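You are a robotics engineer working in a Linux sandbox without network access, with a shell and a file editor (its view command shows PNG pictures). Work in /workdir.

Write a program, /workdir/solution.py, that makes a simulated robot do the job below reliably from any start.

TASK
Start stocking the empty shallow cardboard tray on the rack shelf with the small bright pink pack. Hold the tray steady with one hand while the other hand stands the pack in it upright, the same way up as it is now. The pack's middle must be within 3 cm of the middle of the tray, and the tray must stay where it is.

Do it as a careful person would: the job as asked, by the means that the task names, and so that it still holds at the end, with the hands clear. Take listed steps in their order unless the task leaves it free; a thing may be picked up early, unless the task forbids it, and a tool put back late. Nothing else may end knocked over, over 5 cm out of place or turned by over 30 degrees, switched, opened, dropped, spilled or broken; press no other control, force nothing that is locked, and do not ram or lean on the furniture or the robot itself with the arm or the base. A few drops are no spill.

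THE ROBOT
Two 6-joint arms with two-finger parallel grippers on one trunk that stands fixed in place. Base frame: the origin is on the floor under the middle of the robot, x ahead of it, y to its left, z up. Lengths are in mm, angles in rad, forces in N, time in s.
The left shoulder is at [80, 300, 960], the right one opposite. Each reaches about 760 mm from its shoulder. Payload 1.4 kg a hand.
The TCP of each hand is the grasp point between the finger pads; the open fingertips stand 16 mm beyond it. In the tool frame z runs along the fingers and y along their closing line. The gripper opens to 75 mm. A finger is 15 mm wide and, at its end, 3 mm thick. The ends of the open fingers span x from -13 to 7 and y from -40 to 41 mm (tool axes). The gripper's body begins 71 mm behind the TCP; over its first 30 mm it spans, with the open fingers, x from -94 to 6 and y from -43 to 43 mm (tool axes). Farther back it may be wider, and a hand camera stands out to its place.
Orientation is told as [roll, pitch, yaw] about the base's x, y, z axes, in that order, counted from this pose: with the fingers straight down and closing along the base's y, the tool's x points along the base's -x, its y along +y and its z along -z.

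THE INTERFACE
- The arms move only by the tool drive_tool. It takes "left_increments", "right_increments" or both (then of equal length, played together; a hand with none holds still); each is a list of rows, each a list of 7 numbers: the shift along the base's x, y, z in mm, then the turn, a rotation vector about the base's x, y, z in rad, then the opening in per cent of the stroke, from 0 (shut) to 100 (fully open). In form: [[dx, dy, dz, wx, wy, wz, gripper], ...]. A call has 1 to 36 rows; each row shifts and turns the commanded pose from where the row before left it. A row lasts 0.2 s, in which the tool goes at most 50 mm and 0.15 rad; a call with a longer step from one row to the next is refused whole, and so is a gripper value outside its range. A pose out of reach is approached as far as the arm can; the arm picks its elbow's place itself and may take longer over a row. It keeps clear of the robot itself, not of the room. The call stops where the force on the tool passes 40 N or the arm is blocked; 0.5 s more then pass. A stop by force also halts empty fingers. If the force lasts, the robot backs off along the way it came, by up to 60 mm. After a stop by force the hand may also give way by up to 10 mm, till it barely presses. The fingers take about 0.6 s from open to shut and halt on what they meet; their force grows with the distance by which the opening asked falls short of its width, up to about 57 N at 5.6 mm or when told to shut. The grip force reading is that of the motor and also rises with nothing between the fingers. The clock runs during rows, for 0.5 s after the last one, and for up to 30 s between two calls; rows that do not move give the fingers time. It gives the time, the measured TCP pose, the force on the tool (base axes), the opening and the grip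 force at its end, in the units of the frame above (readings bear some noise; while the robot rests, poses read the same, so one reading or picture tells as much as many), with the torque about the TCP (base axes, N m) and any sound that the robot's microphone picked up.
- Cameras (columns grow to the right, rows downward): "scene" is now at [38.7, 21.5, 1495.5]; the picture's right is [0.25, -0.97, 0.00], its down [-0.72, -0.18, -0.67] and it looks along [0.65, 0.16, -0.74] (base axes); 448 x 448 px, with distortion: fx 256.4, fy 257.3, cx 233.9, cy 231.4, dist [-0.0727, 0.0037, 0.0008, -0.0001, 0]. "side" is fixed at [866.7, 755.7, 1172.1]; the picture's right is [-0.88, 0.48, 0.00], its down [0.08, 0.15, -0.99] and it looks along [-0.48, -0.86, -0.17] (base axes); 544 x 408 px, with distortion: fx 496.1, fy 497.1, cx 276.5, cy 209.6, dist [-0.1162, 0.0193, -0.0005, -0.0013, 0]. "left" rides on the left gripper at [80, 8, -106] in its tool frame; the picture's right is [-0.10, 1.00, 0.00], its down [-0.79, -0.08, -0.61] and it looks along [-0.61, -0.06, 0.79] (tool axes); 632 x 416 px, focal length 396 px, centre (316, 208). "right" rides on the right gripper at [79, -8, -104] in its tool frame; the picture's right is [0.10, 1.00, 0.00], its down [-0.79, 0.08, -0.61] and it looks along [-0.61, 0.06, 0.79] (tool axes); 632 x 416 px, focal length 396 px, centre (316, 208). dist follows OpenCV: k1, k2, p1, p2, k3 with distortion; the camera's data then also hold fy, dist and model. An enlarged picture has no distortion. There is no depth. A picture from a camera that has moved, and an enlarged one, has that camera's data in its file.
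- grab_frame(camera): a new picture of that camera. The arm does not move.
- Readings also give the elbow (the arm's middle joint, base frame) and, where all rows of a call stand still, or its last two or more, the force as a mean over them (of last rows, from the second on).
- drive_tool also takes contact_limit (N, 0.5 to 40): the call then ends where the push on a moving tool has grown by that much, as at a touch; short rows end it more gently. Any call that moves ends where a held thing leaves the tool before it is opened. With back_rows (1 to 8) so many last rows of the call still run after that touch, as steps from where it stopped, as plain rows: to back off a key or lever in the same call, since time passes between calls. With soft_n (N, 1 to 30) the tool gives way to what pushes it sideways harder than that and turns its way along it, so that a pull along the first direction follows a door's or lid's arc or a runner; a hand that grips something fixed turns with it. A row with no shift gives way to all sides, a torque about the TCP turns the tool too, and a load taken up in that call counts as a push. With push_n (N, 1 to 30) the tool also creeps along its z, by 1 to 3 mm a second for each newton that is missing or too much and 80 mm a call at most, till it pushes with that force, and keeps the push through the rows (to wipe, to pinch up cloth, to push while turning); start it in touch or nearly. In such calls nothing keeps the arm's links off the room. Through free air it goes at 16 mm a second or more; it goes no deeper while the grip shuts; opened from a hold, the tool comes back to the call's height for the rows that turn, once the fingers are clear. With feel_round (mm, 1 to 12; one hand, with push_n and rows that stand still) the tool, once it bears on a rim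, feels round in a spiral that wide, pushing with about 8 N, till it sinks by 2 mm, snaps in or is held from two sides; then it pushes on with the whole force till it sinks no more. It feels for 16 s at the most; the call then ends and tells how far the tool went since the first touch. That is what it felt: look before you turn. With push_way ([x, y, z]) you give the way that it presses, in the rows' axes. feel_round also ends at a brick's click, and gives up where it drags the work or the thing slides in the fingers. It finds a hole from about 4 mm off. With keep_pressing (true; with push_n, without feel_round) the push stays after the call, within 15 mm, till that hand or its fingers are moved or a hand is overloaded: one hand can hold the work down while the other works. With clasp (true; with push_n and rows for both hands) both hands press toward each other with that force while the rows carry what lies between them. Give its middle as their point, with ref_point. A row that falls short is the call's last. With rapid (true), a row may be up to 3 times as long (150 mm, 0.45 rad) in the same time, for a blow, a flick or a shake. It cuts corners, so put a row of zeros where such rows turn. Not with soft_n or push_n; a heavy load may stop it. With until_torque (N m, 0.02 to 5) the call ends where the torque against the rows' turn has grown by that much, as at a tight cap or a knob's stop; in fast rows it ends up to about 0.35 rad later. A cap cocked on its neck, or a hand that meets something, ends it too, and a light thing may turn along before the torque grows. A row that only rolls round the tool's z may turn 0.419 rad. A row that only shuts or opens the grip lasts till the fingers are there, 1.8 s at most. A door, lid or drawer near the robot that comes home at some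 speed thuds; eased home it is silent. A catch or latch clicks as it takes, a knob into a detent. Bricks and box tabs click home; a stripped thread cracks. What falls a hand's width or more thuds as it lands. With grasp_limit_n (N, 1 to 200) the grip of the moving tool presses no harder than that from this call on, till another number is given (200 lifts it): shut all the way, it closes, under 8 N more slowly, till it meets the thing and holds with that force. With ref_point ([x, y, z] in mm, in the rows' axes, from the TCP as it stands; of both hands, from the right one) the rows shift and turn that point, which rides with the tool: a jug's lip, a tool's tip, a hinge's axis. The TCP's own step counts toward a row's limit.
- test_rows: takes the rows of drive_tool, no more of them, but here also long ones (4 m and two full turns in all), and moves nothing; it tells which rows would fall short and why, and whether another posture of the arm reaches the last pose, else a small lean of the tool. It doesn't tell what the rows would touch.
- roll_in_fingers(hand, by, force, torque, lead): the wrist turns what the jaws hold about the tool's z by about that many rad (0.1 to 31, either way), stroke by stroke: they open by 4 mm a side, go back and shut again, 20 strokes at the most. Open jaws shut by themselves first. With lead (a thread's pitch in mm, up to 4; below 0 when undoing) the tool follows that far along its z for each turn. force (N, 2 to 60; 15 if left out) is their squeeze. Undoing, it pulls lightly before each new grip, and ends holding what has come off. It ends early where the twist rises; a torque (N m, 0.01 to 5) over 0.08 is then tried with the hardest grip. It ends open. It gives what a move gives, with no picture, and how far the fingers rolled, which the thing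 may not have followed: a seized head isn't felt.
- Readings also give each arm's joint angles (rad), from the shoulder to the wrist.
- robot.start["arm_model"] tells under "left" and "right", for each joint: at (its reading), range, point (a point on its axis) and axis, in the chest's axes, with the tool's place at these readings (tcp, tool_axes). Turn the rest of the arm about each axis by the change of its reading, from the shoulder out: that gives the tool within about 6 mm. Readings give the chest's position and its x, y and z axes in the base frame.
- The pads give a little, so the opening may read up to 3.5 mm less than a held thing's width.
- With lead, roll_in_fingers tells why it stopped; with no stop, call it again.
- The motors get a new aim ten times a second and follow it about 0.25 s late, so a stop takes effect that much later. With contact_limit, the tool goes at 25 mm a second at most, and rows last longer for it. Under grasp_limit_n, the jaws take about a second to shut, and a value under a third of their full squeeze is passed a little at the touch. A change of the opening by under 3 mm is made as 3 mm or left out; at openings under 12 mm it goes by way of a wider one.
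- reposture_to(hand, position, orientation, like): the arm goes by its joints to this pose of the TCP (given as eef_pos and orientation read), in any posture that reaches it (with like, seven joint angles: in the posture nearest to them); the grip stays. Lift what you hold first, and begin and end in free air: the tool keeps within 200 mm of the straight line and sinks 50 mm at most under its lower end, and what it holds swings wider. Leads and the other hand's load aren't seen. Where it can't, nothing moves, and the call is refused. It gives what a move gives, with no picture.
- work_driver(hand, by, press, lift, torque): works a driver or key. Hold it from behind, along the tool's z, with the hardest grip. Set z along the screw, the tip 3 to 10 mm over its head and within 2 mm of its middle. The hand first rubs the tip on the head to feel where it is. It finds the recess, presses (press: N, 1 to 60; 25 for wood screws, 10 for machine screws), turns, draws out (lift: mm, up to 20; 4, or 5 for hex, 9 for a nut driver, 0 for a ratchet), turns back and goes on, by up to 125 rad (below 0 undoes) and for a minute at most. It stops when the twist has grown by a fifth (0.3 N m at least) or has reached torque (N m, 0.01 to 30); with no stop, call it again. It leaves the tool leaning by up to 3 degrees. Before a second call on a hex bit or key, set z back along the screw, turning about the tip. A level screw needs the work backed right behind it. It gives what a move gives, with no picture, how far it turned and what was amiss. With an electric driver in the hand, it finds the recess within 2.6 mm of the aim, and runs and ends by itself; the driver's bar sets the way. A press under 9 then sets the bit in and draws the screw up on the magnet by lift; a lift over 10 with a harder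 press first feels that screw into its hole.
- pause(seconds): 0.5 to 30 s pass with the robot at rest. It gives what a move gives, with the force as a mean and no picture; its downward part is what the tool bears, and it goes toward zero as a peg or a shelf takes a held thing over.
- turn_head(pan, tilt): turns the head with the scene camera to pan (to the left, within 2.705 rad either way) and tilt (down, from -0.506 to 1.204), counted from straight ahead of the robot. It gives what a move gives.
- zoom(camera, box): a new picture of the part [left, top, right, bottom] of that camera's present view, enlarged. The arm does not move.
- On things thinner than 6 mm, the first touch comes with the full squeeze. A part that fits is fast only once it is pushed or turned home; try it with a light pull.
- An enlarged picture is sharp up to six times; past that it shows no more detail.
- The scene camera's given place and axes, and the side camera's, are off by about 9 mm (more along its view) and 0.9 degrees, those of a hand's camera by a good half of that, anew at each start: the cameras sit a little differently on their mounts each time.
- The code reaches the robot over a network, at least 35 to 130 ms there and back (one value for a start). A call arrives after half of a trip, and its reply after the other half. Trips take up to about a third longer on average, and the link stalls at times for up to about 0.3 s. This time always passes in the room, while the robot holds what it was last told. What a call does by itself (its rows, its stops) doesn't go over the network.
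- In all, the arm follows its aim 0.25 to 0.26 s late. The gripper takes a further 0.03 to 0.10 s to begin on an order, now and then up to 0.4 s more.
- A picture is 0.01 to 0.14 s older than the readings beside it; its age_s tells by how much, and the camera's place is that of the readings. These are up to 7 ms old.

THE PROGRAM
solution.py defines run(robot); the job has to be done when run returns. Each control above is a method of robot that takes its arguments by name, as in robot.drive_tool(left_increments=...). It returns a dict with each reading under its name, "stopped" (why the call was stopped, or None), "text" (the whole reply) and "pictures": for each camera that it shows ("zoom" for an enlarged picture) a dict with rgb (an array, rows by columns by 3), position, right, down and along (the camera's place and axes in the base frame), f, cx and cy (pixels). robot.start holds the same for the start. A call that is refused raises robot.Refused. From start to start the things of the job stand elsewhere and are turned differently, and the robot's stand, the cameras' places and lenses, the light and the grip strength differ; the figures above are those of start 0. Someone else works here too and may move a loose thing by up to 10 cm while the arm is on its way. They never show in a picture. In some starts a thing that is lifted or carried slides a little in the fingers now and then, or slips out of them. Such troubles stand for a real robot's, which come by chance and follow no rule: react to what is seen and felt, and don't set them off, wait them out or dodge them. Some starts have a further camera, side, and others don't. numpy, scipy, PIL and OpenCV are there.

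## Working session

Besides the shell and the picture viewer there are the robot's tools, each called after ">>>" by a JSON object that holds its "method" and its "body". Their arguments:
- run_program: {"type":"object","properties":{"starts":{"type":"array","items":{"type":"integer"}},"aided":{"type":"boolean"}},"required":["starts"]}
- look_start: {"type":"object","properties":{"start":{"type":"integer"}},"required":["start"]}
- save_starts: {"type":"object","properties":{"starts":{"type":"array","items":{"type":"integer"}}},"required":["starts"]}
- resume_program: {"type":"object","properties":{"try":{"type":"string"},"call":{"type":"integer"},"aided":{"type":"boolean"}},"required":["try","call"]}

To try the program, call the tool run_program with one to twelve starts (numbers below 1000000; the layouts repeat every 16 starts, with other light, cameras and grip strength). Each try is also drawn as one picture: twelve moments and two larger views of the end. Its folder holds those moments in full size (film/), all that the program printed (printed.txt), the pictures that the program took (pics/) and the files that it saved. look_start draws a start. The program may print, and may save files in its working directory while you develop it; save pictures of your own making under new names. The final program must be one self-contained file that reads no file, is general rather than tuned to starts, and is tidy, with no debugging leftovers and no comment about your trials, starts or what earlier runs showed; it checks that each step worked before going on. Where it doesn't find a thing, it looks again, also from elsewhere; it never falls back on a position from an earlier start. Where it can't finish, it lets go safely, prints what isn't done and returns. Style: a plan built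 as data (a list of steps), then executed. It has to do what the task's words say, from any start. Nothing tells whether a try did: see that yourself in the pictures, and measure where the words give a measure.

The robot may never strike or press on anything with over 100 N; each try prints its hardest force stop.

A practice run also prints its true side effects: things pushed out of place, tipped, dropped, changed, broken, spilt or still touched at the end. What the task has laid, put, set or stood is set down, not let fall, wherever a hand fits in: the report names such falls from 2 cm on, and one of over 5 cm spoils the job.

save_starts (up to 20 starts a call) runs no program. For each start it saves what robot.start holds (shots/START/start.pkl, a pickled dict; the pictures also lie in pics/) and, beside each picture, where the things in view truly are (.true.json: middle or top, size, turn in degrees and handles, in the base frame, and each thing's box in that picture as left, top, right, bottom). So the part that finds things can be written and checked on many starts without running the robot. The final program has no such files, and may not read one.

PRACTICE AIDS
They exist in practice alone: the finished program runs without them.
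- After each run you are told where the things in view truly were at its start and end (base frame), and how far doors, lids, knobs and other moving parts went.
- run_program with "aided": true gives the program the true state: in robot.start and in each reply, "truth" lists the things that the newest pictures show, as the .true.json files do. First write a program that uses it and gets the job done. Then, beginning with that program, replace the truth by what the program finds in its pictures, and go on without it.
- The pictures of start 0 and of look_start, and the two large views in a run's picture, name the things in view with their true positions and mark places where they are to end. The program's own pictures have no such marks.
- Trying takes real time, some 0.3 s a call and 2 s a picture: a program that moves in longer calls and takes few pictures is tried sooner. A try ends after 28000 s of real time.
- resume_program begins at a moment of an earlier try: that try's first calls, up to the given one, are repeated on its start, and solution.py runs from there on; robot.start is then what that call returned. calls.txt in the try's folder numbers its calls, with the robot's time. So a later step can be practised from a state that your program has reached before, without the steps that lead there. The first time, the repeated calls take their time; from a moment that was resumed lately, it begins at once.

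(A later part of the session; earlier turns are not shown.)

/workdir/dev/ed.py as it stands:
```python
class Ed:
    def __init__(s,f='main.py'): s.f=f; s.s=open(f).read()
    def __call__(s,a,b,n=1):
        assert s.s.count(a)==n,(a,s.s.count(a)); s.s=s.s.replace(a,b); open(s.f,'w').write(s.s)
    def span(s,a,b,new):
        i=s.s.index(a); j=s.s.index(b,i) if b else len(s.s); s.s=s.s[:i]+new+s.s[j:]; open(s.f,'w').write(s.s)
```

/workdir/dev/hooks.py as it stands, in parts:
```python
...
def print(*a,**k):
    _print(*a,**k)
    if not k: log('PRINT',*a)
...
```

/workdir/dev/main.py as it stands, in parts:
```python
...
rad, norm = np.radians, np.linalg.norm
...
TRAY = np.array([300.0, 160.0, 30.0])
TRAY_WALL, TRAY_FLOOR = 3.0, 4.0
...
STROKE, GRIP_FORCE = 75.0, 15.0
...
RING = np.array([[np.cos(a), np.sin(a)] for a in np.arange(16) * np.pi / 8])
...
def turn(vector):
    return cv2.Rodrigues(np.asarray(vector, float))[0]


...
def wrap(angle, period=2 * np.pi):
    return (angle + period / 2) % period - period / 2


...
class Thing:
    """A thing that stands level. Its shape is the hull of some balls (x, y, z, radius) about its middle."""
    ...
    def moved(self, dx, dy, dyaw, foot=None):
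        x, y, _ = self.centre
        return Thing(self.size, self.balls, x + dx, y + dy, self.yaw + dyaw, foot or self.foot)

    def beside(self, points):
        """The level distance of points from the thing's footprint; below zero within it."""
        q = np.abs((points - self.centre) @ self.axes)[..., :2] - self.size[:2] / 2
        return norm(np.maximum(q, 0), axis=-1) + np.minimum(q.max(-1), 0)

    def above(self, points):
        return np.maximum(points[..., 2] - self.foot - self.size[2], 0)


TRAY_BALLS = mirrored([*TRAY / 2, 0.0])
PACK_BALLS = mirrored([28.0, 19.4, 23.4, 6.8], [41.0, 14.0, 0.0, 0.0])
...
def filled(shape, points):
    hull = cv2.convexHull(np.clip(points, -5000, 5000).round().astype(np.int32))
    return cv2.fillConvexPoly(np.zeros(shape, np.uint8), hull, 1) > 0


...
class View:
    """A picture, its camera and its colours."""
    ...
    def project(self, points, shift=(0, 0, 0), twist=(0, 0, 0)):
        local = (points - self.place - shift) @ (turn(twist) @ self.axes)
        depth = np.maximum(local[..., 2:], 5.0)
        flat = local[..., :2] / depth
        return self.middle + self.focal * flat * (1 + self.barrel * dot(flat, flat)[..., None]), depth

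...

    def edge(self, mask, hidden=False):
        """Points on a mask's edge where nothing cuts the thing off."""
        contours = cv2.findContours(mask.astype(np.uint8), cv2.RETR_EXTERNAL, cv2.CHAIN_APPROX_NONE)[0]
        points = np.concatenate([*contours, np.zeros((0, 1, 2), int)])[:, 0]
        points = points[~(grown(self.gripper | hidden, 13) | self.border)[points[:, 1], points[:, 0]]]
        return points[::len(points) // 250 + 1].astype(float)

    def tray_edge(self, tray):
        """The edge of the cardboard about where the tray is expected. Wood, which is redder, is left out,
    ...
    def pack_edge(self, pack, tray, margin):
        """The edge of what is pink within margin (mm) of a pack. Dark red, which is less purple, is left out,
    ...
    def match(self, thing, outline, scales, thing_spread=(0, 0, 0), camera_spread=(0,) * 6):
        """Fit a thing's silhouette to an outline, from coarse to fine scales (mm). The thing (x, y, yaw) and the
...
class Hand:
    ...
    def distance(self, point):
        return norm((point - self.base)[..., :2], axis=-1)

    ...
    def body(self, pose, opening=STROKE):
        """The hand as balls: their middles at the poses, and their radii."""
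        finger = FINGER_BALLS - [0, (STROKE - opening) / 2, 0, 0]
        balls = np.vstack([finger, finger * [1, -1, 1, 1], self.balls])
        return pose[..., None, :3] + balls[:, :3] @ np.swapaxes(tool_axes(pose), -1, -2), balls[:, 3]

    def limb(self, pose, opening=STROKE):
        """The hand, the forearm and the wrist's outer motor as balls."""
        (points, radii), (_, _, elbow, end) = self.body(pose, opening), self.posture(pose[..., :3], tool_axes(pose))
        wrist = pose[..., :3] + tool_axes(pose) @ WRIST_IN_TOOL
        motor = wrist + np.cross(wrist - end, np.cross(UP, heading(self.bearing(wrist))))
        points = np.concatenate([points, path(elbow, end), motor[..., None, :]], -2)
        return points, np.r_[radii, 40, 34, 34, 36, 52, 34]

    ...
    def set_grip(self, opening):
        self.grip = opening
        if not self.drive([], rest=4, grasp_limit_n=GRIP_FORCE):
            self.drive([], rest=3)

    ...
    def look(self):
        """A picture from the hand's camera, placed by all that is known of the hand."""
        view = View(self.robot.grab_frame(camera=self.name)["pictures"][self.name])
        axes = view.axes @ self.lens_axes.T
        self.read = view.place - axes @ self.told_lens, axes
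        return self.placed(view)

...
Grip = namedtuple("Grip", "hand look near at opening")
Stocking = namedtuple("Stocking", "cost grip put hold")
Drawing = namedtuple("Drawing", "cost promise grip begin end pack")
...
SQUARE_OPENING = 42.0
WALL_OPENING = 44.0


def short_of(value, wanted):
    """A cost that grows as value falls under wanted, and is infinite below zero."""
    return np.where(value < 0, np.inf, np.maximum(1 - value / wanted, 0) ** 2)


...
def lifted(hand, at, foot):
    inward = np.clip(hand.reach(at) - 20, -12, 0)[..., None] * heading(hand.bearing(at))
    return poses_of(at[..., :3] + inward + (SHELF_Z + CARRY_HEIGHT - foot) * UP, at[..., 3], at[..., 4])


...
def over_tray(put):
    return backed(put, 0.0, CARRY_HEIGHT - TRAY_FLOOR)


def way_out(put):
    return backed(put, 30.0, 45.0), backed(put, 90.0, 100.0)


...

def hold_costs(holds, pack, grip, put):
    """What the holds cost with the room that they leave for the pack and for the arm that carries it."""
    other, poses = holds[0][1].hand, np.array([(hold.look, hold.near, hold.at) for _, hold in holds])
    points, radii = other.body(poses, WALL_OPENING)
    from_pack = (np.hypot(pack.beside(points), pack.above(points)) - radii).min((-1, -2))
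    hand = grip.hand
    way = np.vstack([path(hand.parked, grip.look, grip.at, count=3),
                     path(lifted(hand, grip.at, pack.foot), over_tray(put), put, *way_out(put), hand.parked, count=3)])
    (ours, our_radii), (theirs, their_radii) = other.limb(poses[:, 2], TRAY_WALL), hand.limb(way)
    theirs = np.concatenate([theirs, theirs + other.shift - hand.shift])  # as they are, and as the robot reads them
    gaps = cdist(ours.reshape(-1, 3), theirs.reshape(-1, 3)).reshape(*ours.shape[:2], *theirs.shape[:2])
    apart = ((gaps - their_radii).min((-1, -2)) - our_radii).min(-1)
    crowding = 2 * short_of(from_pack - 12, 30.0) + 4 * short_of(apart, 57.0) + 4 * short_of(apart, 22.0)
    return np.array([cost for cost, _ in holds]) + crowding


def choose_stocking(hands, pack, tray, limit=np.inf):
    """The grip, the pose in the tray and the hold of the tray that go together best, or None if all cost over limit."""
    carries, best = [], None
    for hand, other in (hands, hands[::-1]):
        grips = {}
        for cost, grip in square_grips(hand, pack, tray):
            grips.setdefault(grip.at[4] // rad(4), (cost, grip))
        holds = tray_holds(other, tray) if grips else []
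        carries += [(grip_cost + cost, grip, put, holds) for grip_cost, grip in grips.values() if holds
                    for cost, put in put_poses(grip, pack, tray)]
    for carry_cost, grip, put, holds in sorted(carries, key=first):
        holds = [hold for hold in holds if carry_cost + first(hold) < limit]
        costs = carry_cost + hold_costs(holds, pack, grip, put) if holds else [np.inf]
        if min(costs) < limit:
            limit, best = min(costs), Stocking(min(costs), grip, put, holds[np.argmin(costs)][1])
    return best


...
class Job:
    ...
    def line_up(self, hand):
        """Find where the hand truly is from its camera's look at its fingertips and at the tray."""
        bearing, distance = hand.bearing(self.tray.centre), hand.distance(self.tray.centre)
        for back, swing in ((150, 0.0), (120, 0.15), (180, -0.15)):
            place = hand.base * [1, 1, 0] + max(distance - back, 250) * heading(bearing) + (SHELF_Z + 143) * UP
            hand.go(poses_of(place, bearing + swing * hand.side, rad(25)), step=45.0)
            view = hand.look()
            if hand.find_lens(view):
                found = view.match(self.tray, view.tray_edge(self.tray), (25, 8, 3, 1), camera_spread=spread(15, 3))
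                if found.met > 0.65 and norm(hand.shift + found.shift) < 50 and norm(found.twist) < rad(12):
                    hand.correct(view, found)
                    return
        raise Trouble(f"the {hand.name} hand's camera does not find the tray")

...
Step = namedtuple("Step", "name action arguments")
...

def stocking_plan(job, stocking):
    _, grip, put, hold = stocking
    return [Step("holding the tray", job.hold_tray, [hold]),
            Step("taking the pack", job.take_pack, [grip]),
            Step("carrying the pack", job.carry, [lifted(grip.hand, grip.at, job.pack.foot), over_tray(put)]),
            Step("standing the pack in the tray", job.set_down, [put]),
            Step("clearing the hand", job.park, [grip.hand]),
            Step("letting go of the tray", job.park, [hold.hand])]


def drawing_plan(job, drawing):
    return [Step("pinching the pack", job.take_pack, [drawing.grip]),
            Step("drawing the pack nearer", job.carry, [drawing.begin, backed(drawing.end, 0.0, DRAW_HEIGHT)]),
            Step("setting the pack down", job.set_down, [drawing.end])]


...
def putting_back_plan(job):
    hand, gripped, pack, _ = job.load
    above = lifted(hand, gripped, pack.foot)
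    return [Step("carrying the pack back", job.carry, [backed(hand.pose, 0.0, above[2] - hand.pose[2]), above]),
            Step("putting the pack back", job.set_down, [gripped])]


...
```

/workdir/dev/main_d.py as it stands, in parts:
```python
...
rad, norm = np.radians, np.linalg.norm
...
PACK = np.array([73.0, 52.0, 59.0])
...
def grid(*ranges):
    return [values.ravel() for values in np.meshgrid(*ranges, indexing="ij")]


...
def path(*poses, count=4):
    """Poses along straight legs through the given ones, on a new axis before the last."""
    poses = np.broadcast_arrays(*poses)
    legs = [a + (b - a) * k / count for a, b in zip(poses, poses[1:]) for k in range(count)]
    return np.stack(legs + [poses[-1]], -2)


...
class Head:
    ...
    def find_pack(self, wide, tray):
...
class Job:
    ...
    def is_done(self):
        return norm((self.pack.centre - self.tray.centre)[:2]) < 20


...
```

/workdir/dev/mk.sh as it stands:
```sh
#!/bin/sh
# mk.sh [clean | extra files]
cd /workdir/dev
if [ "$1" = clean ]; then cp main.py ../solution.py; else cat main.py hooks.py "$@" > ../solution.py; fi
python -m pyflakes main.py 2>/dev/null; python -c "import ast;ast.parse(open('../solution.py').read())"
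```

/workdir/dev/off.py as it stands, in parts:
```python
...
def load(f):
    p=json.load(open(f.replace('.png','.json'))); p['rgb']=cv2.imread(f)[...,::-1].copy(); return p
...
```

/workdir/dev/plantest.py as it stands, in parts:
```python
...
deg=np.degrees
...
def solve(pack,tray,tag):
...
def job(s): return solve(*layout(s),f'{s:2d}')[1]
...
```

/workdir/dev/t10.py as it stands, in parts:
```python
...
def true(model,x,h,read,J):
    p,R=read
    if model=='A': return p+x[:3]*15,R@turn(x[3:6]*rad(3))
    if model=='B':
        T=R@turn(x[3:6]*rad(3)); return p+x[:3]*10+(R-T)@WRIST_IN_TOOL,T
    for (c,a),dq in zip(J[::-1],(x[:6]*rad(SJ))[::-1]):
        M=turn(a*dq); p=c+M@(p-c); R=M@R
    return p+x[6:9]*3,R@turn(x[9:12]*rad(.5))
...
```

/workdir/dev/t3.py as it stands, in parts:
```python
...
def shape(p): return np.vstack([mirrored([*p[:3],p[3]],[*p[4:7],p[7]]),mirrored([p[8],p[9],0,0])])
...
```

View /tmp/m.png

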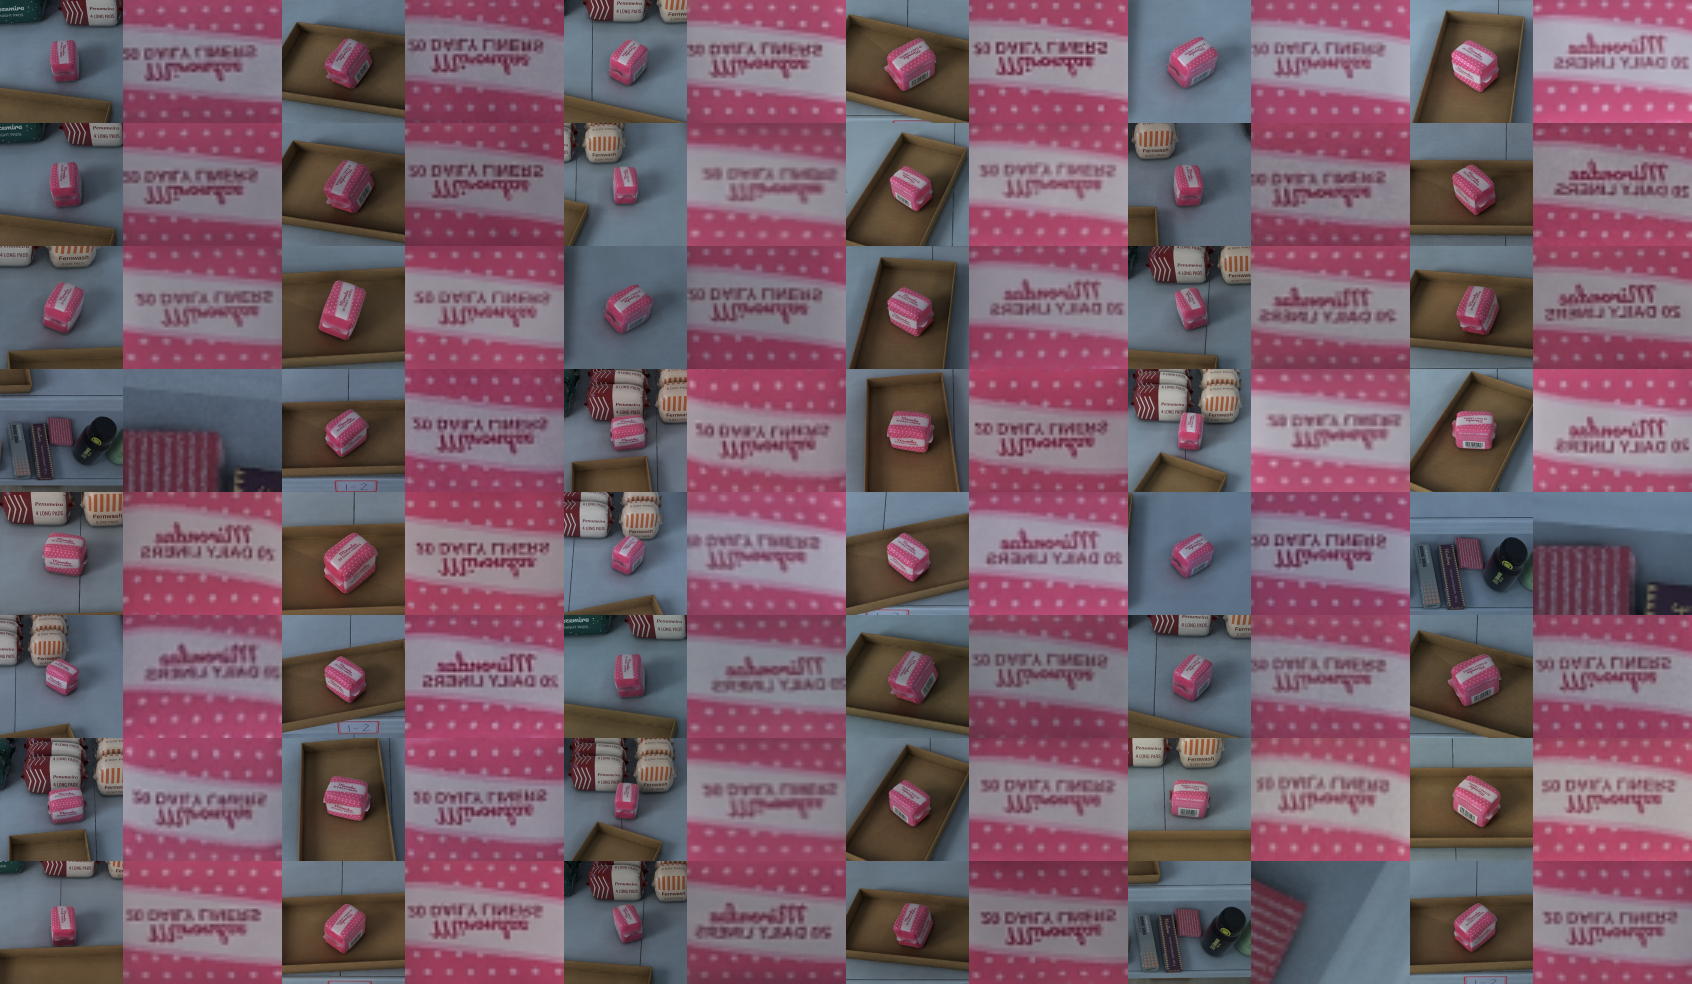

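```bash
cd /workdir/dev; cat > t19.py <<'E'
import sys,glob,pickle,numpy as np,cv2
import main as M
def band(v,p):
    a,b=np.meshgrid(np.arange(-20,21,2.),np.arange(-20,21,1.))
    px=v.project(p.centre+np.stack([a,b,np.full(a.shape,29.5)],-1)@p.axes.T)[0].astype(np.float32)
    t=cv2.remap(v.tint,px[...,0],px[...,1],cv2.INTER_LINEAR)
    m=np.median(t,1)
    return np.median(m[15:26]), np.median(np.r_[m[:6],m[-6:]])
for run in sorted(glob.glob('../runs/02[678]_start*')):
    s=run[8:]
    for f in sorted(glob.glob(run+'/view_*.pkl')):
        d=pickle.load(open(f,'rb')); a,k=d['args']
        if a[0]!=(6,1.5): continue
        v=M.View(d['pic'])
        g=M.Thing(M.PACK,M.PACK_BALLS,*d['thing'][:2],0.,d['thing'][3])
        e=v.pack_edge(g,M.Thing(M.TRAY,M.TRAY_BALLS,0,0,0),30)
        r=max([v.match(g.moved(0,0,y),e,(6,1.5),(30,30,.5)) for y in M.rad(range(0,180,30))],key=lambda f:f.met)
        w,p=band(v,r.thing)
        s+=f' | {"BOX " if g.centre[0]<400 and g.foot<873 else ""}x{g.centre[0]:.0f} m{r.met:.2f} w{w/max(p,1e-3):.2f}'
    print(s[:200])
E
python t19.py
```

```text
026_start1001 | x676 m0.93 w0.27 | x593 m0.89 w0.26 | x466 m0.95 w0.34
026_start10010 | x716 m0.97 w0.25 | x654 m0.94 w0.26 | x471 m0.96 w0.27
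026_start11019 | x502 m0.96 w0.23 | x478 m0.98 w0.25 | x455 m0.99 w0.27 | x425 m0.99 w0.29 | BOX x398 m0.99 w0.30 | BOX x289 m0.39 w14.19 | BOX x287 m0.37 w4.28 | x972 m0.44 w0.93 | BOX x288 m0.40 w15
026_start12012 | x762 m0.93 w0.28 | x656 m0.96 w0.28 | x494 m0.96 w0.30
026_start2018 | x584 m0.98 w0.19 | x563 m0.96 w0.14 | x422 m0.94 w0.17
026_start3011 | x638 m0.98 w0.23 | x460 m0.95 w0.23
026_start4004 | x696 m0.95 w0.25 | x653 m0.92 w0.23 | x446 m0.93 w0.29
026_start5013 | x725 m0.98 w0.27 | x691 m0.98 w0.29 | x489 m0.94 w0.25
026_start6006 | x666 m0.97 w0.26 | x657 m0.96 w0.21 | x500 m0.96 w0.21
026_start7015 | x600 m0.98 w0.33 | x457 m0.97 w0.36
026_start8008 | x691 m0.98 w0.28 | x667 m0.97 w0.31 | x489 m0.98 w0.30
026_start9017 | BOX x293 m0.37 w-76.39 | x697 m0.91 w0.23 | x605 m0.91 w0.23 | x467 m0.97 w0.24
027_start1234 | x607 m0.99 w0.27 | x588 m0.97 w0.24 | x443 m0.93 w0.26
027_start211 | x620 m0.99 w0.26 | x435 m0.95 w0.24
027_start219 | x492 m0.97 w0.20 | x548 m0.91 w0.19
027_start226 | x597 m0.98 w0.28 | x582 m0.98 w0.29 | x434 m0.95 w0.25
027_start240 | x712 m0.99 w0.26 | x536 m0.92 w0.20
027_start333 | x685 m0.98 w0.31 | x555 m0.98 w0.32
027_start414 | x614 m0.96 w0.25 | x592 m0.98 w0.26 | x441 m0.98 w0.27
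027_start555 | x491 m0.96 w0.24 | x545 m0.93 w0.23
027_start648 | x690 m0.98 w0.32 | x662 m0.95 w0.30 | x485 m0.98 w0.29
027_start777 | BOX x292 m0.38 w0.71 | x698 m0.92 w0.27 | BOX x292 m0.38 w0.14 | x698 m0.92 w0.27 | x637 m0.94 w0.33 | x460 m0.97 w0.37
027_start852 | x671 m0.93 w0.30 | x656 m0.95 w0.29 | x443 m0.93 w0.29
027_start901 | x717 m0.98 w0.26 | x651 m0.98 w0.26 | x478 m0.94 w0.25
028_start211 | x621 m0.99 w0.27 | x447 m0.95 w0.23 | x447 m0.96 w0.23 | x447 m0.96 w0.22 | x447 m0.95 w0.25 | x447 m0.96 w0.22 | x447 m0.95 w0.23
028_start219 | x491 m0.97 w0.20 | x583 m0.93 w0.19 | x574 m0.93 w0.21 | x545 m0.93 w0.20
028_start240 | x712 m0.99 w0.26 | x535 m0.96 w0.24 | x535 m0.96 w0.23 | x535 m0.97 w0.23 | x535 m0.97 w0.23 | x535 m0.96 w0.23 | x535 m0.96 w0.23
028_start333 | x685 m0.98 w0.31 | x688 m0.97 w0.31 | x557 m0.97 w0.30
028_start414 | x614 m0.96 w0.25 | x614 m0.95 w0.24 | x592 m0.98 w0.26 | x440 m0.98 w0.28
028_start47 | x639 m0.97 w0.27 | x475 m0.93 w0.24
028_start6006 | x665 m0.96 w0.26 | x652 m0.97 w0.26 | x506 m0.96 w0.26
028_start7015 | x598 m0.98 w0.33 | x472 m0.94 w0.30
```

```bash
cd /workdir/dev; python - <<'E'
from ed import Ed
e=Ed()
e('''    def fingertips(self):
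''','''    def shows_upright(self, pack):
        """Whether the white band that is printed along the pack's top faces up."""
        def tint(*across):
            points = np.column_stack(grid(np.arange(-20, 21, 2), across, PACK[2] / 2))
            pixels = self.project(pack.centre + points @ pack.axes.T)[0].astype(np.float32)
            return np.median(cv2.remap(self.tint, pixels[None], None, cv2.INTER_LINEAR))

        return tint(-4, -2, 0, 2, 4) < 0.6 * tint(-19, -16, 16, 19)

    def fingertips(self):
''')
e('''    def find_pack(self, wide, tray):
''','''    def find_pack(self, wide, tray):
        """The pack, or None, and whether it stands upright."""
''')
e('''            if found.met > 0.6:
                return found.thing
        return None
''','''            if found.met > 0.65:
                return found.thing, view.shows_upright(found.thing)
        return None, False
''')
e('''            self.pack = tray and self.head.find_pack(wide, tray)
''','''            self.pack, self.upright = self.head.find_pack(wide, tray) if tray else (None, False)
''')
e('''        self.tray = self.pack = self.load = None
''','''        self.tray = self.pack = self.load = None
        self.upright = False
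''')
e('''    def is_done(self):
        return norm((self.pack.centre - self.tray.centre)[:2]) < 20
''','''    def pack_is_in_the_middle(self):
        return norm((self.pack.centre - self.tray.centre)[:2]) < MIDDLE_TOLERANCE
''')
e('''ROUNDS = 8
''','''MIDDLE_TOLERANCE = 24.0
ROUNDS = 8
''')
e('''        if job.is_done():
            print("Done: the pack stands in the middle of the tray.")
''','''        if job.pack_is_in_the_middle():
            print("Done: the pack stands upright in the middle of the tray." if job.upright else
                  "Not done: the pack is in the middle of the tray, but not upright.")
''')
e('found.met > 0.65 and norm(hand.shift','found.met > 0.6 and norm(hand.shift')
E
cat plantest2.py; python - <<'E'
import sys; sys.path.insert(0,'.')
import json,glob,numpy as np
seen={}
for f in glob.glob('../shots/*/pics/*scene*.true.json')+glob.glob('../shots/*/*scene*.true.json'):
    s=int(f.split('/')[2]); seen.setdefault(s%16,f)
for k in sorted(seen):
    T=json.load(open(seen[k])); T=T if isinstance(T,list) else T.get('things',T)
    d={t['name']:t for t in T}
    c,p=d['cardboard tray'],d['liner pack']
    others=[t for t in T if t['name'] not in('cardboard tray','liner pack') and 'centre' in t and 880<t['centre'][2]<1000]
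    v=np.subtract(p['centre'],c['centre'])[:2]
    print(k,np.round(c['centre'][:2]),c.get('yaw'),np.round(p['centre'][:2]),p.get('yaw'),'d',v.round(),round(np.linalg.norm(v)),len(others),[ (t['name'],np.round(t['centre'][:2]).tolist()) for t in others][:2])
E
```

```text
from plantest import *
import re
MOVE=len(sys.argv)>2
def one(a):
    s,k=a; rng=np.random.default_rng(s*100+k); pack,tray=layout(s); e=rng.normal(0,7,2)
    if MOVE:
        while True:
            d=rng.uniform(40,100)*heading(rng.uniform(0,7)); q=pack.moved(*d[:2],rng.normal(0,.3))
            if tray.beside(q.centre)>50 and q.centre[0]<max(pack.centre[0]+10,725): break
        pack=q
    pack,tray=pack.moved(*e+rng.normal(0,2,2),rng.normal(0,.05)),tray.moved(*e,rng.normal(0,.01))
    for h in hands: h.shift=np.r_[e,0]+rng.normal(0,[6,8,4]); h.twist=turn(rng.normal(0,rad(2.3),3))
    n,out=solve(pack,tray,f'{s}.{k} [{pack.centre[0]:.0f},{pack.centre[1]:.0f} y{deg(wrap(pack.yaw,np.pi)):.0f}]')
    return s,n,out
if __name__=='__main__':
    from multiprocessing import Pool
    R=Pool(2).map(one,[(s,k) for s in range(16) for k in range(int(sys.argv[1]))],1)
    for s in range(16):
        print(s,' '.join(('X' if n is None else 'd'*n+re.search(r'GRIP([\d.]+)',o)[1]) for t,n,o in R if t==s))
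    for t,n,o in R:
        if n is None: print(o[:200])
0 [536. 116.] -18.0 [715. -93.] 1.0 d [ 179. -209.] 275 0 []
1 [515. 177.] 97.0 [672. -16.] 159.0 d [ 157. -193.] 249 0 []
2 [432. 230.] -100.0 [596. 172.] -175.0 d [164. -58.] 174 0 []
3 [443.  13.] 73.0 [630. -51.] 144.0 d [187. -64.] 198 0 []
4 [441.  58.] -174.0 [669.  38.] -82.0 d [228. -20.] 229 0 []
5 [479.  18.] 156.0 [717. -39.] -9.0 d [238. -57.] 245 0 []
6 [487. -61.] -90.0 [653. -79.] 82.0 d [166. -18.] 167 0 []
7 [454.   7.] -87.0 [593.  15.] -178.0 d [139.   8.] 139 0 []
8 [473. 201.] -96.0 [670. 105.] 22.0 d [197. -96.] 219 0 []
9 [443.  21.] 92.0 [667.  51.] -103.0 d [224.  30.] 226 0 []
10 [452.  12.] 106.0 [694. -60.] 145.0 d [242. -72.] 252 0 []
11 [530.  66.] -6.0 [ 489. -144.] 123.0 d [ -41. -210.] 214 0 []
12 [485.  31.] 102.0 [754. -93.] -134.0 d [ 269. -124.] 296 0 []
13 [525.  88.] 89.0 [ 664. -133.] -179.0 d [ 139. -221.] 261 0 []
14 [ 425. -175.] 92.0 [ 595. -125.] -29.0 d [170.  50.] 177 1 [('family pad pack', [719.0, 377.0])]
15 [450.  -3.] 95.0 [623.   0.] -22.0 d [173.   3.] 173 0 []
```

```bash
cd /workdir/dev; cat plantest.py; python - <<'E'
import json,glob,numpy as np
seen={}
for f in glob.glob('../shots/*/pics/*scene*.true.json')+glob.glob('../shots/*/*scene*.true.json'):
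    s=int(f.split('/')[2]); seen.setdefault(s%16,f)
T=json.load(open(seen[0])); print(type(T), [ (t['name'],t.get('centre')) for t in (T if isinstance(T,list) else T['things'])])
E
ls ../shots/0/pics
```

```text
import os; os.environ['OMP_NUM_THREADS']=os.environ['OPENBLAS_NUM_THREADS']='1'
import sys, time, pickle, kin
from main import *
deg=np.degrees
def f(p): return f"({p[0]:.0f},{p[1]:.0f},h{p[2]-872:.0f} a{deg(p[3]):.0f} p{deg(p[4]):.0f})"
class Rb: start=pickle.load(open('../shots/0/start.pkl','rb'))
hands=[Hand(Rb,n) for n in SIDES]
def solve(pack,tray,tag):
    out=tag; t0=time.time()
    for k in range(4):
        c=choose_stocking(hands,pack,tray)
        d=None if c and c.cost<7 else choose_drawing(hands,pack,tray,c.cost-2 if c else np.inf)
        if not (c or d): return None,out+' STUCK'
        if not d:
            _,g,put,hold=c; h=g.hand
            out+=f" GRIP{c.cost:.1f} {h.name[0]}{f(g.at)} m{deg(wrap(g.at[3]-pack.yaw,np.pi)):.0f} r{h.reach(g.at):.0f} c{room(tray,*h.body(path(g.near,g.at))).min():.0f} put a{deg(put[3]):.0f} c{room(tray,*h.body(put)):.0f} HOLD{f(hold.at)} [{time.time()-t0:.0f}s]"
            return k,out
        g=d.grip; h=g.hand
        out+=f" PINCH{d.cost:.1f} {h.name[0]}{f(g.at)} m{deg(wrap(g.at[3]-pack.yaw,np.pi)):.0f} r{h.reach(g.at):.0f} c{room(tray,*h.body(path(g.near,g.at))).min():.0f} by{(d.pack.centre-pack.centre)[:2].round()} s{deg(d.pack.yaw-pack.yaw):.0f}"
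        pack=d.pack
    return None,out+' LOOP'
def layout(s):
    t=kin.truth(s); a=t['cardboard tray']; b=t['liner pack']
    return Thing(PACK,PACK_BALLS,*b['centre'][:2],rad(b['yaw'])),Thing(TRAY,TRAY_BALLS,*a['centre'][:2],rad(a['yaw']))
def job(s): return solve(*layout(s),f'{s:2d}')[1]
if __name__=='__main__':
    h=hands[0]
    for tw in (-6,0,6):
        h.twist=turn([0,rad(tw),0]); print(h.reach(h.parked).round(),end=' ')
    h.twist=np.eye(3); print()
    from multiprocessing import Pool
    for r in Pool(2).map(job,range(16),1): print(r)
<class 'dict'> [('cardboard tray', [536.0, 116.0, 887.0]), ('liner pack', [715.0, -93.0, 902.0]), ('delivery tray', None), ('black flask flip lid', [494.0, -404.0, 532.0]), ('black flask lock ring', [463.0, -379.0, 511.0]), ('black flask button', [464.0, -380.0, 504.0]), ('black flask head', [493.0, -403.0, 504.0])]
000_left.json
000_left.png
000_left.true.json
000_right.json
000_right.png
000_right.true.json
000_scene.json
000_scene.png
000_scene.true.json
000_side.json
000_side.png
000_side.true.json
```

```bash
cd /workdir/dev; cat > plantest3.py <<'E'
from plantest import *
import re
def one(k):
    rng=np.random.default_rng(k)
    while True:
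        yaw=rad(rng.uniform(70,110) if rng.random()<.7 else rng.uniform(-25,25))
        tray=Thing(TRAY,TRAY_BALLS,rng.uniform(420,540),rng.uniform(-230,230),yaw)
        pack=Thing(PACK,PACK_BALLS,rng.uniform(470,755),rng.uniform(-220,220),rng.uniform(0,np.pi))
        rim=pack.centre+PACK_BALLS[:,:3]@pack.axes.T
        if 135<norm(pack.centre-tray.centre)<300 and tray.beside(rim).min()>25 and min(h.distance(pack.centre) for h in hands)<730: break
    e=rng.normal(0,7,2)
    pack,tray=pack.moved(*e,0),tray.moved(*e,0)
    for h in hands: h.shift=np.r_[e,0]+rng.normal(0,[6,8,4]); h.twist=turn(rng.normal(0,rad(2.3),3))
    return solve(pack,tray,f'{k} T[{tray.centre[0]:.0f},{tray.centre[1]:.0f} y{deg(tray.yaw):.0f}] P[{pack.centre[0]:.0f},{pack.centre[1]:.0f} y{deg(wrap(pack.yaw,np.pi)):.0f}]')
if __name__=='__main__':
    from multiprocessing import Pool
    ks=list(map(int,sys.argv[2:])) or range(int(sys.argv[1]))
    R=Pool(2).map(one,ks,1)
    print(' '.join(('X' if n is None else 'd'*n+re.search(r'GRIP([\d.]+)',o)[1]) for n,o in R))
    for n,o in R:
        if n is None or n>1 or float(re.search(r'GRIP([\d.]+)',o)[1])>11: print(o[:330])
E
time python plantest3.py 160
```

```text
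1.3 1.0 0.4 3.1 4.6 d3.1 5.9 0.8 d1.6 2.1 0.7 5.6 1.7 d3.5 1.4 d2.0 0.5 1.9 1.9 X 0.3 0.6 1.3 1.7 d4.7 3.7 d2.5 4.1 3.5 1.8 d0.6 3.7 0.3 11.3 0.4 d0.2 d4.7 2.6 0.7 1.4 1.6 d0.5 d1.8 0.2 d3.6 d1.8 d1.5 d6.9 2.8 9.7 dd4.2 d4.3 d2.6 d4.4 0.2 0.9 d4.6 3.7 d2.1 4.4 6.8 5.2 1.4 d4.2 1.1 1.6 3.0 6.3 d2.0 d0.8 d0.8 d0.8 d1.7 2.1 d3.1 d1.6 3.6 d0.7 d0.9 0.4 d1.5 d6.6 0.2 d1.7 1.0 d0.5 2.7 d0.6 0.5 0.6 d0.7 d4.7 0.7 2.6 4.2 d0.5 d1.2 2.4 0.9 2.6 4.9 4.6 4.6 6.2 d0.5 1.0 0.9 1.3 3.6 3.1 3.3 d3.3 X d0.9 X d1.8 0.5 4.9 5.3 d4.1 X d1.5 d1.5 0.4 0.4 1.0 3.8 1.8 7.5 4.6 d1.2 4.4 d2.9 2.9 0.2 3.5 d1.0 d3.6 dd2.8 X d0.8 d1.9 d3.6 d0.4 d0.2 d0.8 6.7 3.1 d4.0 3.4 0.4 0.8 0.8 d0.3 d3.6 3.4 d4.1 d1.7 d4.5 1.0
19 T[544,203 y82] P[608,-34 y-70] PINCH0.5 l(602,-20,h40 a-51 p46) m18 r14 c21 by[-25.   3.] s20 PINCH0.1 l(574,-21,h40 a-37 p38) m12 r14 c21 by[-25.   3.] s10 PINCH0.4 r(546,-19,h40 a-21 p40) m18 r14 c25 by[ -5. -25.] s20 PINCH0.2 r(543,-49,h40 a-18 p34) m1 r20 c24 by[ -6. -24.] s0 LOOP
33 T[520,-230 y101] P[624,-39 y72] GRIP11.3 r(623,-42,h40 a58 p52) m-14 r27 c21 put a45 c26 HOLD(420,-127,h28 a-79 p48) [4s]
50 T[491,219 y17] P[543,66 y12] PINCH0.1 l(532,64,h40 a14 p34) m2 r42 c24 by[-25.   0.] s0 PINCH2.0 l(506,64,h40 a8 p34) m-4 r69 c24 by[-15.  20.] s30 GRIP4.2 r(494,78,h40 a42 p56) m0 r104 c13 put a62 c24 HOLD(545,318,h29 a17 p28) [11s]
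112 T[517,-224 y104] P[493,-4 y-31] PINCH1.2 l(484,2,h40 a-30 p34) m1 r76 c24 by[0. 0.] s30 PINCH1.0 r(482,-4,h40 a-1 p34) m0 r61 c24 by[0. 0.] s0 PINCH1.0 r(482,-4,h40 a-1 p34) m0 r61 c24 by[0. 0.] s0 PINCH1.0 r(482,-4,h40 a-1 p34) m0 r61 c24 by[0. 0.] s0 LOOP
114 T[527,-185 y110] P[748,-37 y90] STUCK
120 T[493,-206 y109] P[600,-59 y35] PINCH1.5 r(591,-65,h40 a34 p34) m-1 r16 c19 by[0. 0.] s-10 PINCH1.5 r(590,-64,h40 a24 p34) m-1 r18 c23 by[0. 0.] s0 PINCH1.5 r(590,-64,h40 a24 p34) m-1 r18 c23 by[0. 0.] s0 PINCH1.5 r(590,-64,h40 a24 p34) m-1 r18 c23 by[0. 0.] s0 LOOP
138 T[490,192 y101] P[719,31 y-63] PINCH4.3 l(691,46,h40 a-17 p56) m46 r7 c19 by[-31.  95.] s10 PINCH1.4 l(673,142,h40 a-30 p46) m23 r10 c20 by[-42.  91.] s20 GRIP2.8 l(644,219,h40 a-33 p46) m-0 r42 c22 put a-50 c25 HOLD(487,40,h29 a11 p33) [7s]
139 T[502,216 y81] P[500,-16 y5] PINCH1.0 l(489,-17,h40 a4 p34) m-1 r41 c24 by[0. 0.] s0 PINCH1.0 l(489,-17,h40 a4 p34) m-1 r41 c24 by[0. 0.] s0 PINCH1.0 l(489,-17,h40 a4 p34) m-1 r41 c24 by[0. 0.] s0 PINCH1.0 l(489,-17,h40 a4 p34) m-1 r41 c24 by[0. 0.] s0 LOOP
real	3m43.987s
user	6m55.589s
sys	0m12.691s
```

```bash
cd /workdir/dev; cp main.py main_e.py; python - <<'E'
from ed import Ed
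e=Ed()
e('Stocking = namedtuple("Stocking", "cost grip put hold")','Stocking = namedtuple("Stocking", "cost grip put hold pack_first")')
e('''WALL_OPENING = 44.0
''','''WALL_OPENING = 44.0
PACK_FIRST_COST = 10.0
''')
e.span('def hold_costs(','def choose_stocking(','''def crowding(other, poses, hand, way):
    """The cost of the other hand's being in each of the poses while the hand goes its way."""
    (ours, our_radii), (theirs, their_radii) = other.limb(poses, TRAY_WALL), hand.limb(way)
    theirs = np.concatenate([theirs, theirs + other.shift - hand.shift])  # as they are, and as the robot reads them
    gaps = cdist(ours.reshape(-1, 3), theirs.reshape(-1, 3)).reshape(*ours.shape[:2], *theirs.shape[:2])
    apart = ((gaps - their_radii).min((-1, -2)) - our_radii).min(-1)
    return 4 * short_of(apart, 57.0) + 4 * short_of(apart, 22.0)


def hold_costs(holds, pack, grip, put):
    """What the holds cost with the room that they leave for the pack and for the arm that carries it:
    one row for holding the tray first, and one for holding it once the pack hangs over it."""
    hand, other = grip.hand, holds[0][1].hand
    poses = np.array([(hold.look, hold.near, hold.at) for _, hold in holds])
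    points, radii = other.body(poses, WALL_OPENING)
    from_pack = (np.hypot(pack.beside(points), pack.above(points)) - radii).min((-1, -2))
    fetch = np.vstack([path(hand.parked, grip.look, grip.at, count=3),
                       path(lifted(hand, grip.at, pack.foot), over_tray(put), count=3)])
    fetching = crowding(other, poses[:, 2], hand, fetch)
    waiting = crowding(other, poses[:, 0], hand, over_tray(put)[None])
    putting = crowding(other, poses[:, 2], hand, path(over_tray(put), put, *way_out(put), hand.parked, count=3))
    tray_first = np.maximum(fetching, putting) + 2 * short_of(from_pack - 12, 30.0)
    pack_first = np.maximum(waiting, putting) + PACK_FIRST_COST
    return np.array([tray_first, pack_first]) + [cost for cost, _ in holds]


''')
e('''        costs = carry_cost + hold_costs(holds, pack, grip, put) if holds else [np.inf]
        if min(costs) < limit:
            limit, best = min(costs), Stocking(min(costs), grip, put, holds[np.argmin(costs)][1])
''','''        if not holds:
            continue
        costs = carry_cost + hold_costs(holds, pack, grip, put)
        if costs.min() < limit:
            limit, (pack_first, k) = costs.min(), divmod(costs.argmin(), len(holds))
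            best = Stocking(limit, grip, put, holds[k][1], bool(pack_first))
''')
e('''    def edge(self, mask, hidden=False):
''','''    def hide(self, points, radii):
        """Count what lies behind these balls as hidden by a gripper."""
        pixels, depths = self.project(points)
        for pixel, depth, radius in zip(pixels, depths, radii + 8):
            if depth > radius:
                self.gripper |= filled(self.shape, pixel + RING * radius * self.focal[0] / depth)

    def edge(self, mask, hidden=False):
''')
e('''        view = hand.look()
        found = view.match(self.tray, view.tray_edge(self.tray), (tolerance''','''        view = hand.look()
        if self.load:
            view.hide(*self.load.hand.body(self.load.hand.pose, SQUARE_OPENING))
        found = view.match(self.tray, view.tray_edge(self.tray), (tolerance''')
e('''        self.load = None
        if hand.grip < STROKE:
            hand.set_grip(min''','''        if self.load and self.load.hand is hand:
            self.load = None
        if hand.grip < STROKE:
            hand.set_grip(min''')
e.span('def stocking_plan(','def drawing_plan(','''def stocking_plan(job, stocking):
    _, grip, put, hold, pack_first = stocking
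    holding = [Step("holding the tray", job.hold_tray, [hold])]
    fetching = [Step("taking the pack", job.take_pack, [grip]),
                Step("carrying the pack", job.carry, [lifted(grip.hand, grip.at, job.pack.foot), over_tray(put)])]
    checking = [Step("checking the pack", job.check_load, [])]
    return [*(fetching + holding + checking if pack_first else holding + fetching),
            Step("standing the pack in the tray", job.set_down, [put]),
            Step("clearing the hand", job.park, [grip.hand]),
            Step("letting go of the tray", job.park, [hold.hand])]


''')
e('''    return [Step("carrying the pack back",''','''    return [*(Step("making way", job.park, [other]) for other in job.hands if other is not hand),
            Step("carrying the pack back",''')
E
sed -i 's/_,g,put,hold=c; h=g.hand/_,g,put,hold,pf=c; h=g.hand; out+=" PACKFIRST"*pf/' plantest.py
python plantest3.py 0 19 33 50 112 114 120 138 139 49; time python plantest.py | cut -c1-250
```

```text
16.1 11.3 14.2 14.3 X 14.4 dd2.8 13.4 9.7
19 T[544,203 y82] P[608,-34 y-70] PACKFIRST GRIP16.1 l(607,-31,h40 a-70 p56) m0 r11 c20 put a-35 c27 HOLD(450,94,h28 a82 p43) [4s]
33 T[520,-230 y101] P[624,-39 y72] GRIP11.3 r(623,-42,h40 a58 p52) m-14 r27 c21 put a45 c26 HOLD(420,-127,h28 a-79 p48) [4s]
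50 T[491,219 y17] P[543,66 y12] PACKFIRST GRIP14.2 l(540,66,h40 a12 p34) m-0 r40 c24 put a-47 c24 HOLD(399,110,h28 a17 p48) [7s]
112 T[517,-224 y104] P[493,-4 y-31] PACKFIRST GRIP14.3 r(491,-2,h40 a-24 p42) m7 r36 c25 put a33 c25 HOLD(412,-126,h28 a-76 p48) [3s]
114 T[527,-185 y110] P[748,-37 y90] STUCK
120 T[493,-206 y109] P[600,-59 y35] PACKFIRST GRIP14.4 r(598,-61,h40 a35 p42) m0 r41 c24 put a36 c25 HOLD(379,-118,h28 a-71 p48) [7s]
138 T[490,192 y101] P[719,31 y-63] PINCH4.3 l(691,46,h40 a-17 p56) m46 r7 c19 by[-31.  95.] s10 PINCH1.4 l(673,142,h40 a-30 p46) m23 r10 c20 by[-42.  91.] s20 GRIP2.8 l(644,219,h40 a-33 p46) m-0 r42 c22 put a-50 c25 HOLD(487,40,h29 a11 p33) [9s]
139 T[502,216 y81] P[500,-16 y5] PACKFIRST GRIP13.4 l(497,-16,h40 a5 p34) m0 r36 c24 put a-11 c24 HOLD(406,110,h28 a81 p48) [4s]
47.0 62.0 76.0 
 0 GRIP3.9 r(712,-93,h40 a8 p56) m7 r7 c24 put a53 c27 HOLD(598,178,h29 a-18 p28) [0s]
 1 PINCH1.1 r(649,-12,h40 a5 p52) m26 r10 c20 by[-45. -21.] s40 GRIP1.1 r(624,-38,h40 a19 p56) m0 r68 c24 put a34 c27 HOLD(497,324,h29 a7 p23) [5s]
 2 GRIP6.8 l(593,172,h40 a5 p30) m0 r27 c24 put a-11 c24 HOLD(334,125,h28 a80 p48) [1s]
 3 GRIP4.4 l(620,-44,h40 a-29 p54) m7 r27 c19 put a-49 c27 HOLD(384,-124,h29 a-17 p28) [1s]
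 4 PINCH3.9 r(658,12,h40 a54 p58) m-44 r7 c19 by[-19. -98.] s-60 GRIP1.4 r(648,-62,h40 a38 p52) m0 r36 c26 put a55 c26 HOLD(552,149,h29 a6 p23) [7s]
 5 PINCH3.8 r(688,-52,h40 a37 p56) m46 r12 c16 by[-24. -71.] s20 GRIP3.0 r(690,-111,h40 a11 p56) m0 r33 c24 put a73 c27 HOLD(474,106,h29 a-24 p28) [5s]
 6 PINCH1.1 r(642,-105,h40 a50 p46) m-32 r15 c19 by[ -8. -24.] s-50 GRIP0.7 r(642,-104,h40 a32 p46) m0 r33 c24 put a41 c25 HOLD(504,88,h29 a-0 p18) [3s]
 7 GRIP1.9 l(590,15,h40 a-5 p44) m-7 r29 c22 put a-37 c25 HOLD(445,-142,h29 a3 p23) [1s]
 8 PINCH0.7 l(647,100,h40 a-3 p42) m-25 r10 c25 by[-19.  46.] s-30 GRIP3.6 l(648,152,h40 a-8 p46) m0 r44 c25 put a-13 c25 HOLD(382,90,h28 a84 p48) [9s]
 9 PINCH3.3 l(661,79,h40 a-62 p58) m41 r11 c19 by[-68.  73.] s40 GRIP0.5 l(598,127,h40 a-63 p46) m0 r39 c25 put a-48 c24 HOLD(448,-127,h29 a2 p23) [3s]
10 PINCH1.8 r(666,-55,h40 a6 p50) m41 r10 c26 by[-47. -18.] s30 GRIP1.1 r(644,-77,h40 a-5 p52) m0 r34 c26 put a51 c26 HOLD(427,159,h29 a16 p23) [4s]
11 GRIP3.8 r(487,-141,h40 a-43 p56) m14 r91 c24 put a62 c27 HOLD(578,140,h29 a-6 p28) [3s]
12 PINCH2.7 r(731,-107,h45 a17 p60) m-29 r8 c19 by[-72. -21.] s-10 GRIP1.1 r(680,-116,h40 a36 p54) m0 r28 c27 put a38 c27 HOLD(470,180,h29 a12 p23) [2s]
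13 GRIP0.5 r(661,-133,h40 a1 p48) m0 r31 c26 put a40 c25 HOLD(528,236,h29 a-1 p23) [0s]
14 GRIP3.3 l(592,-124,h40 a-22 p56) m7 r6 c16 put a-28 c27 HOLD(430,-323,h29 a2 p23) [3s]
15 GRIP1.4 l(620,1,h40 a-22 p48) m0 r25 c26 put a-38 c23 HOLD(446,-152,h29 a5 p23) [0s]
real	0m25.123s
user	0m45.869s
sys	0m1.285s
```

```bash
cd /workdir/dev; printf 'ROUNDS=5\nPACK_FIRST_COST=-4.0\n' > pf.py; ./mk.sh pf.py
```

```text
(no output)
```

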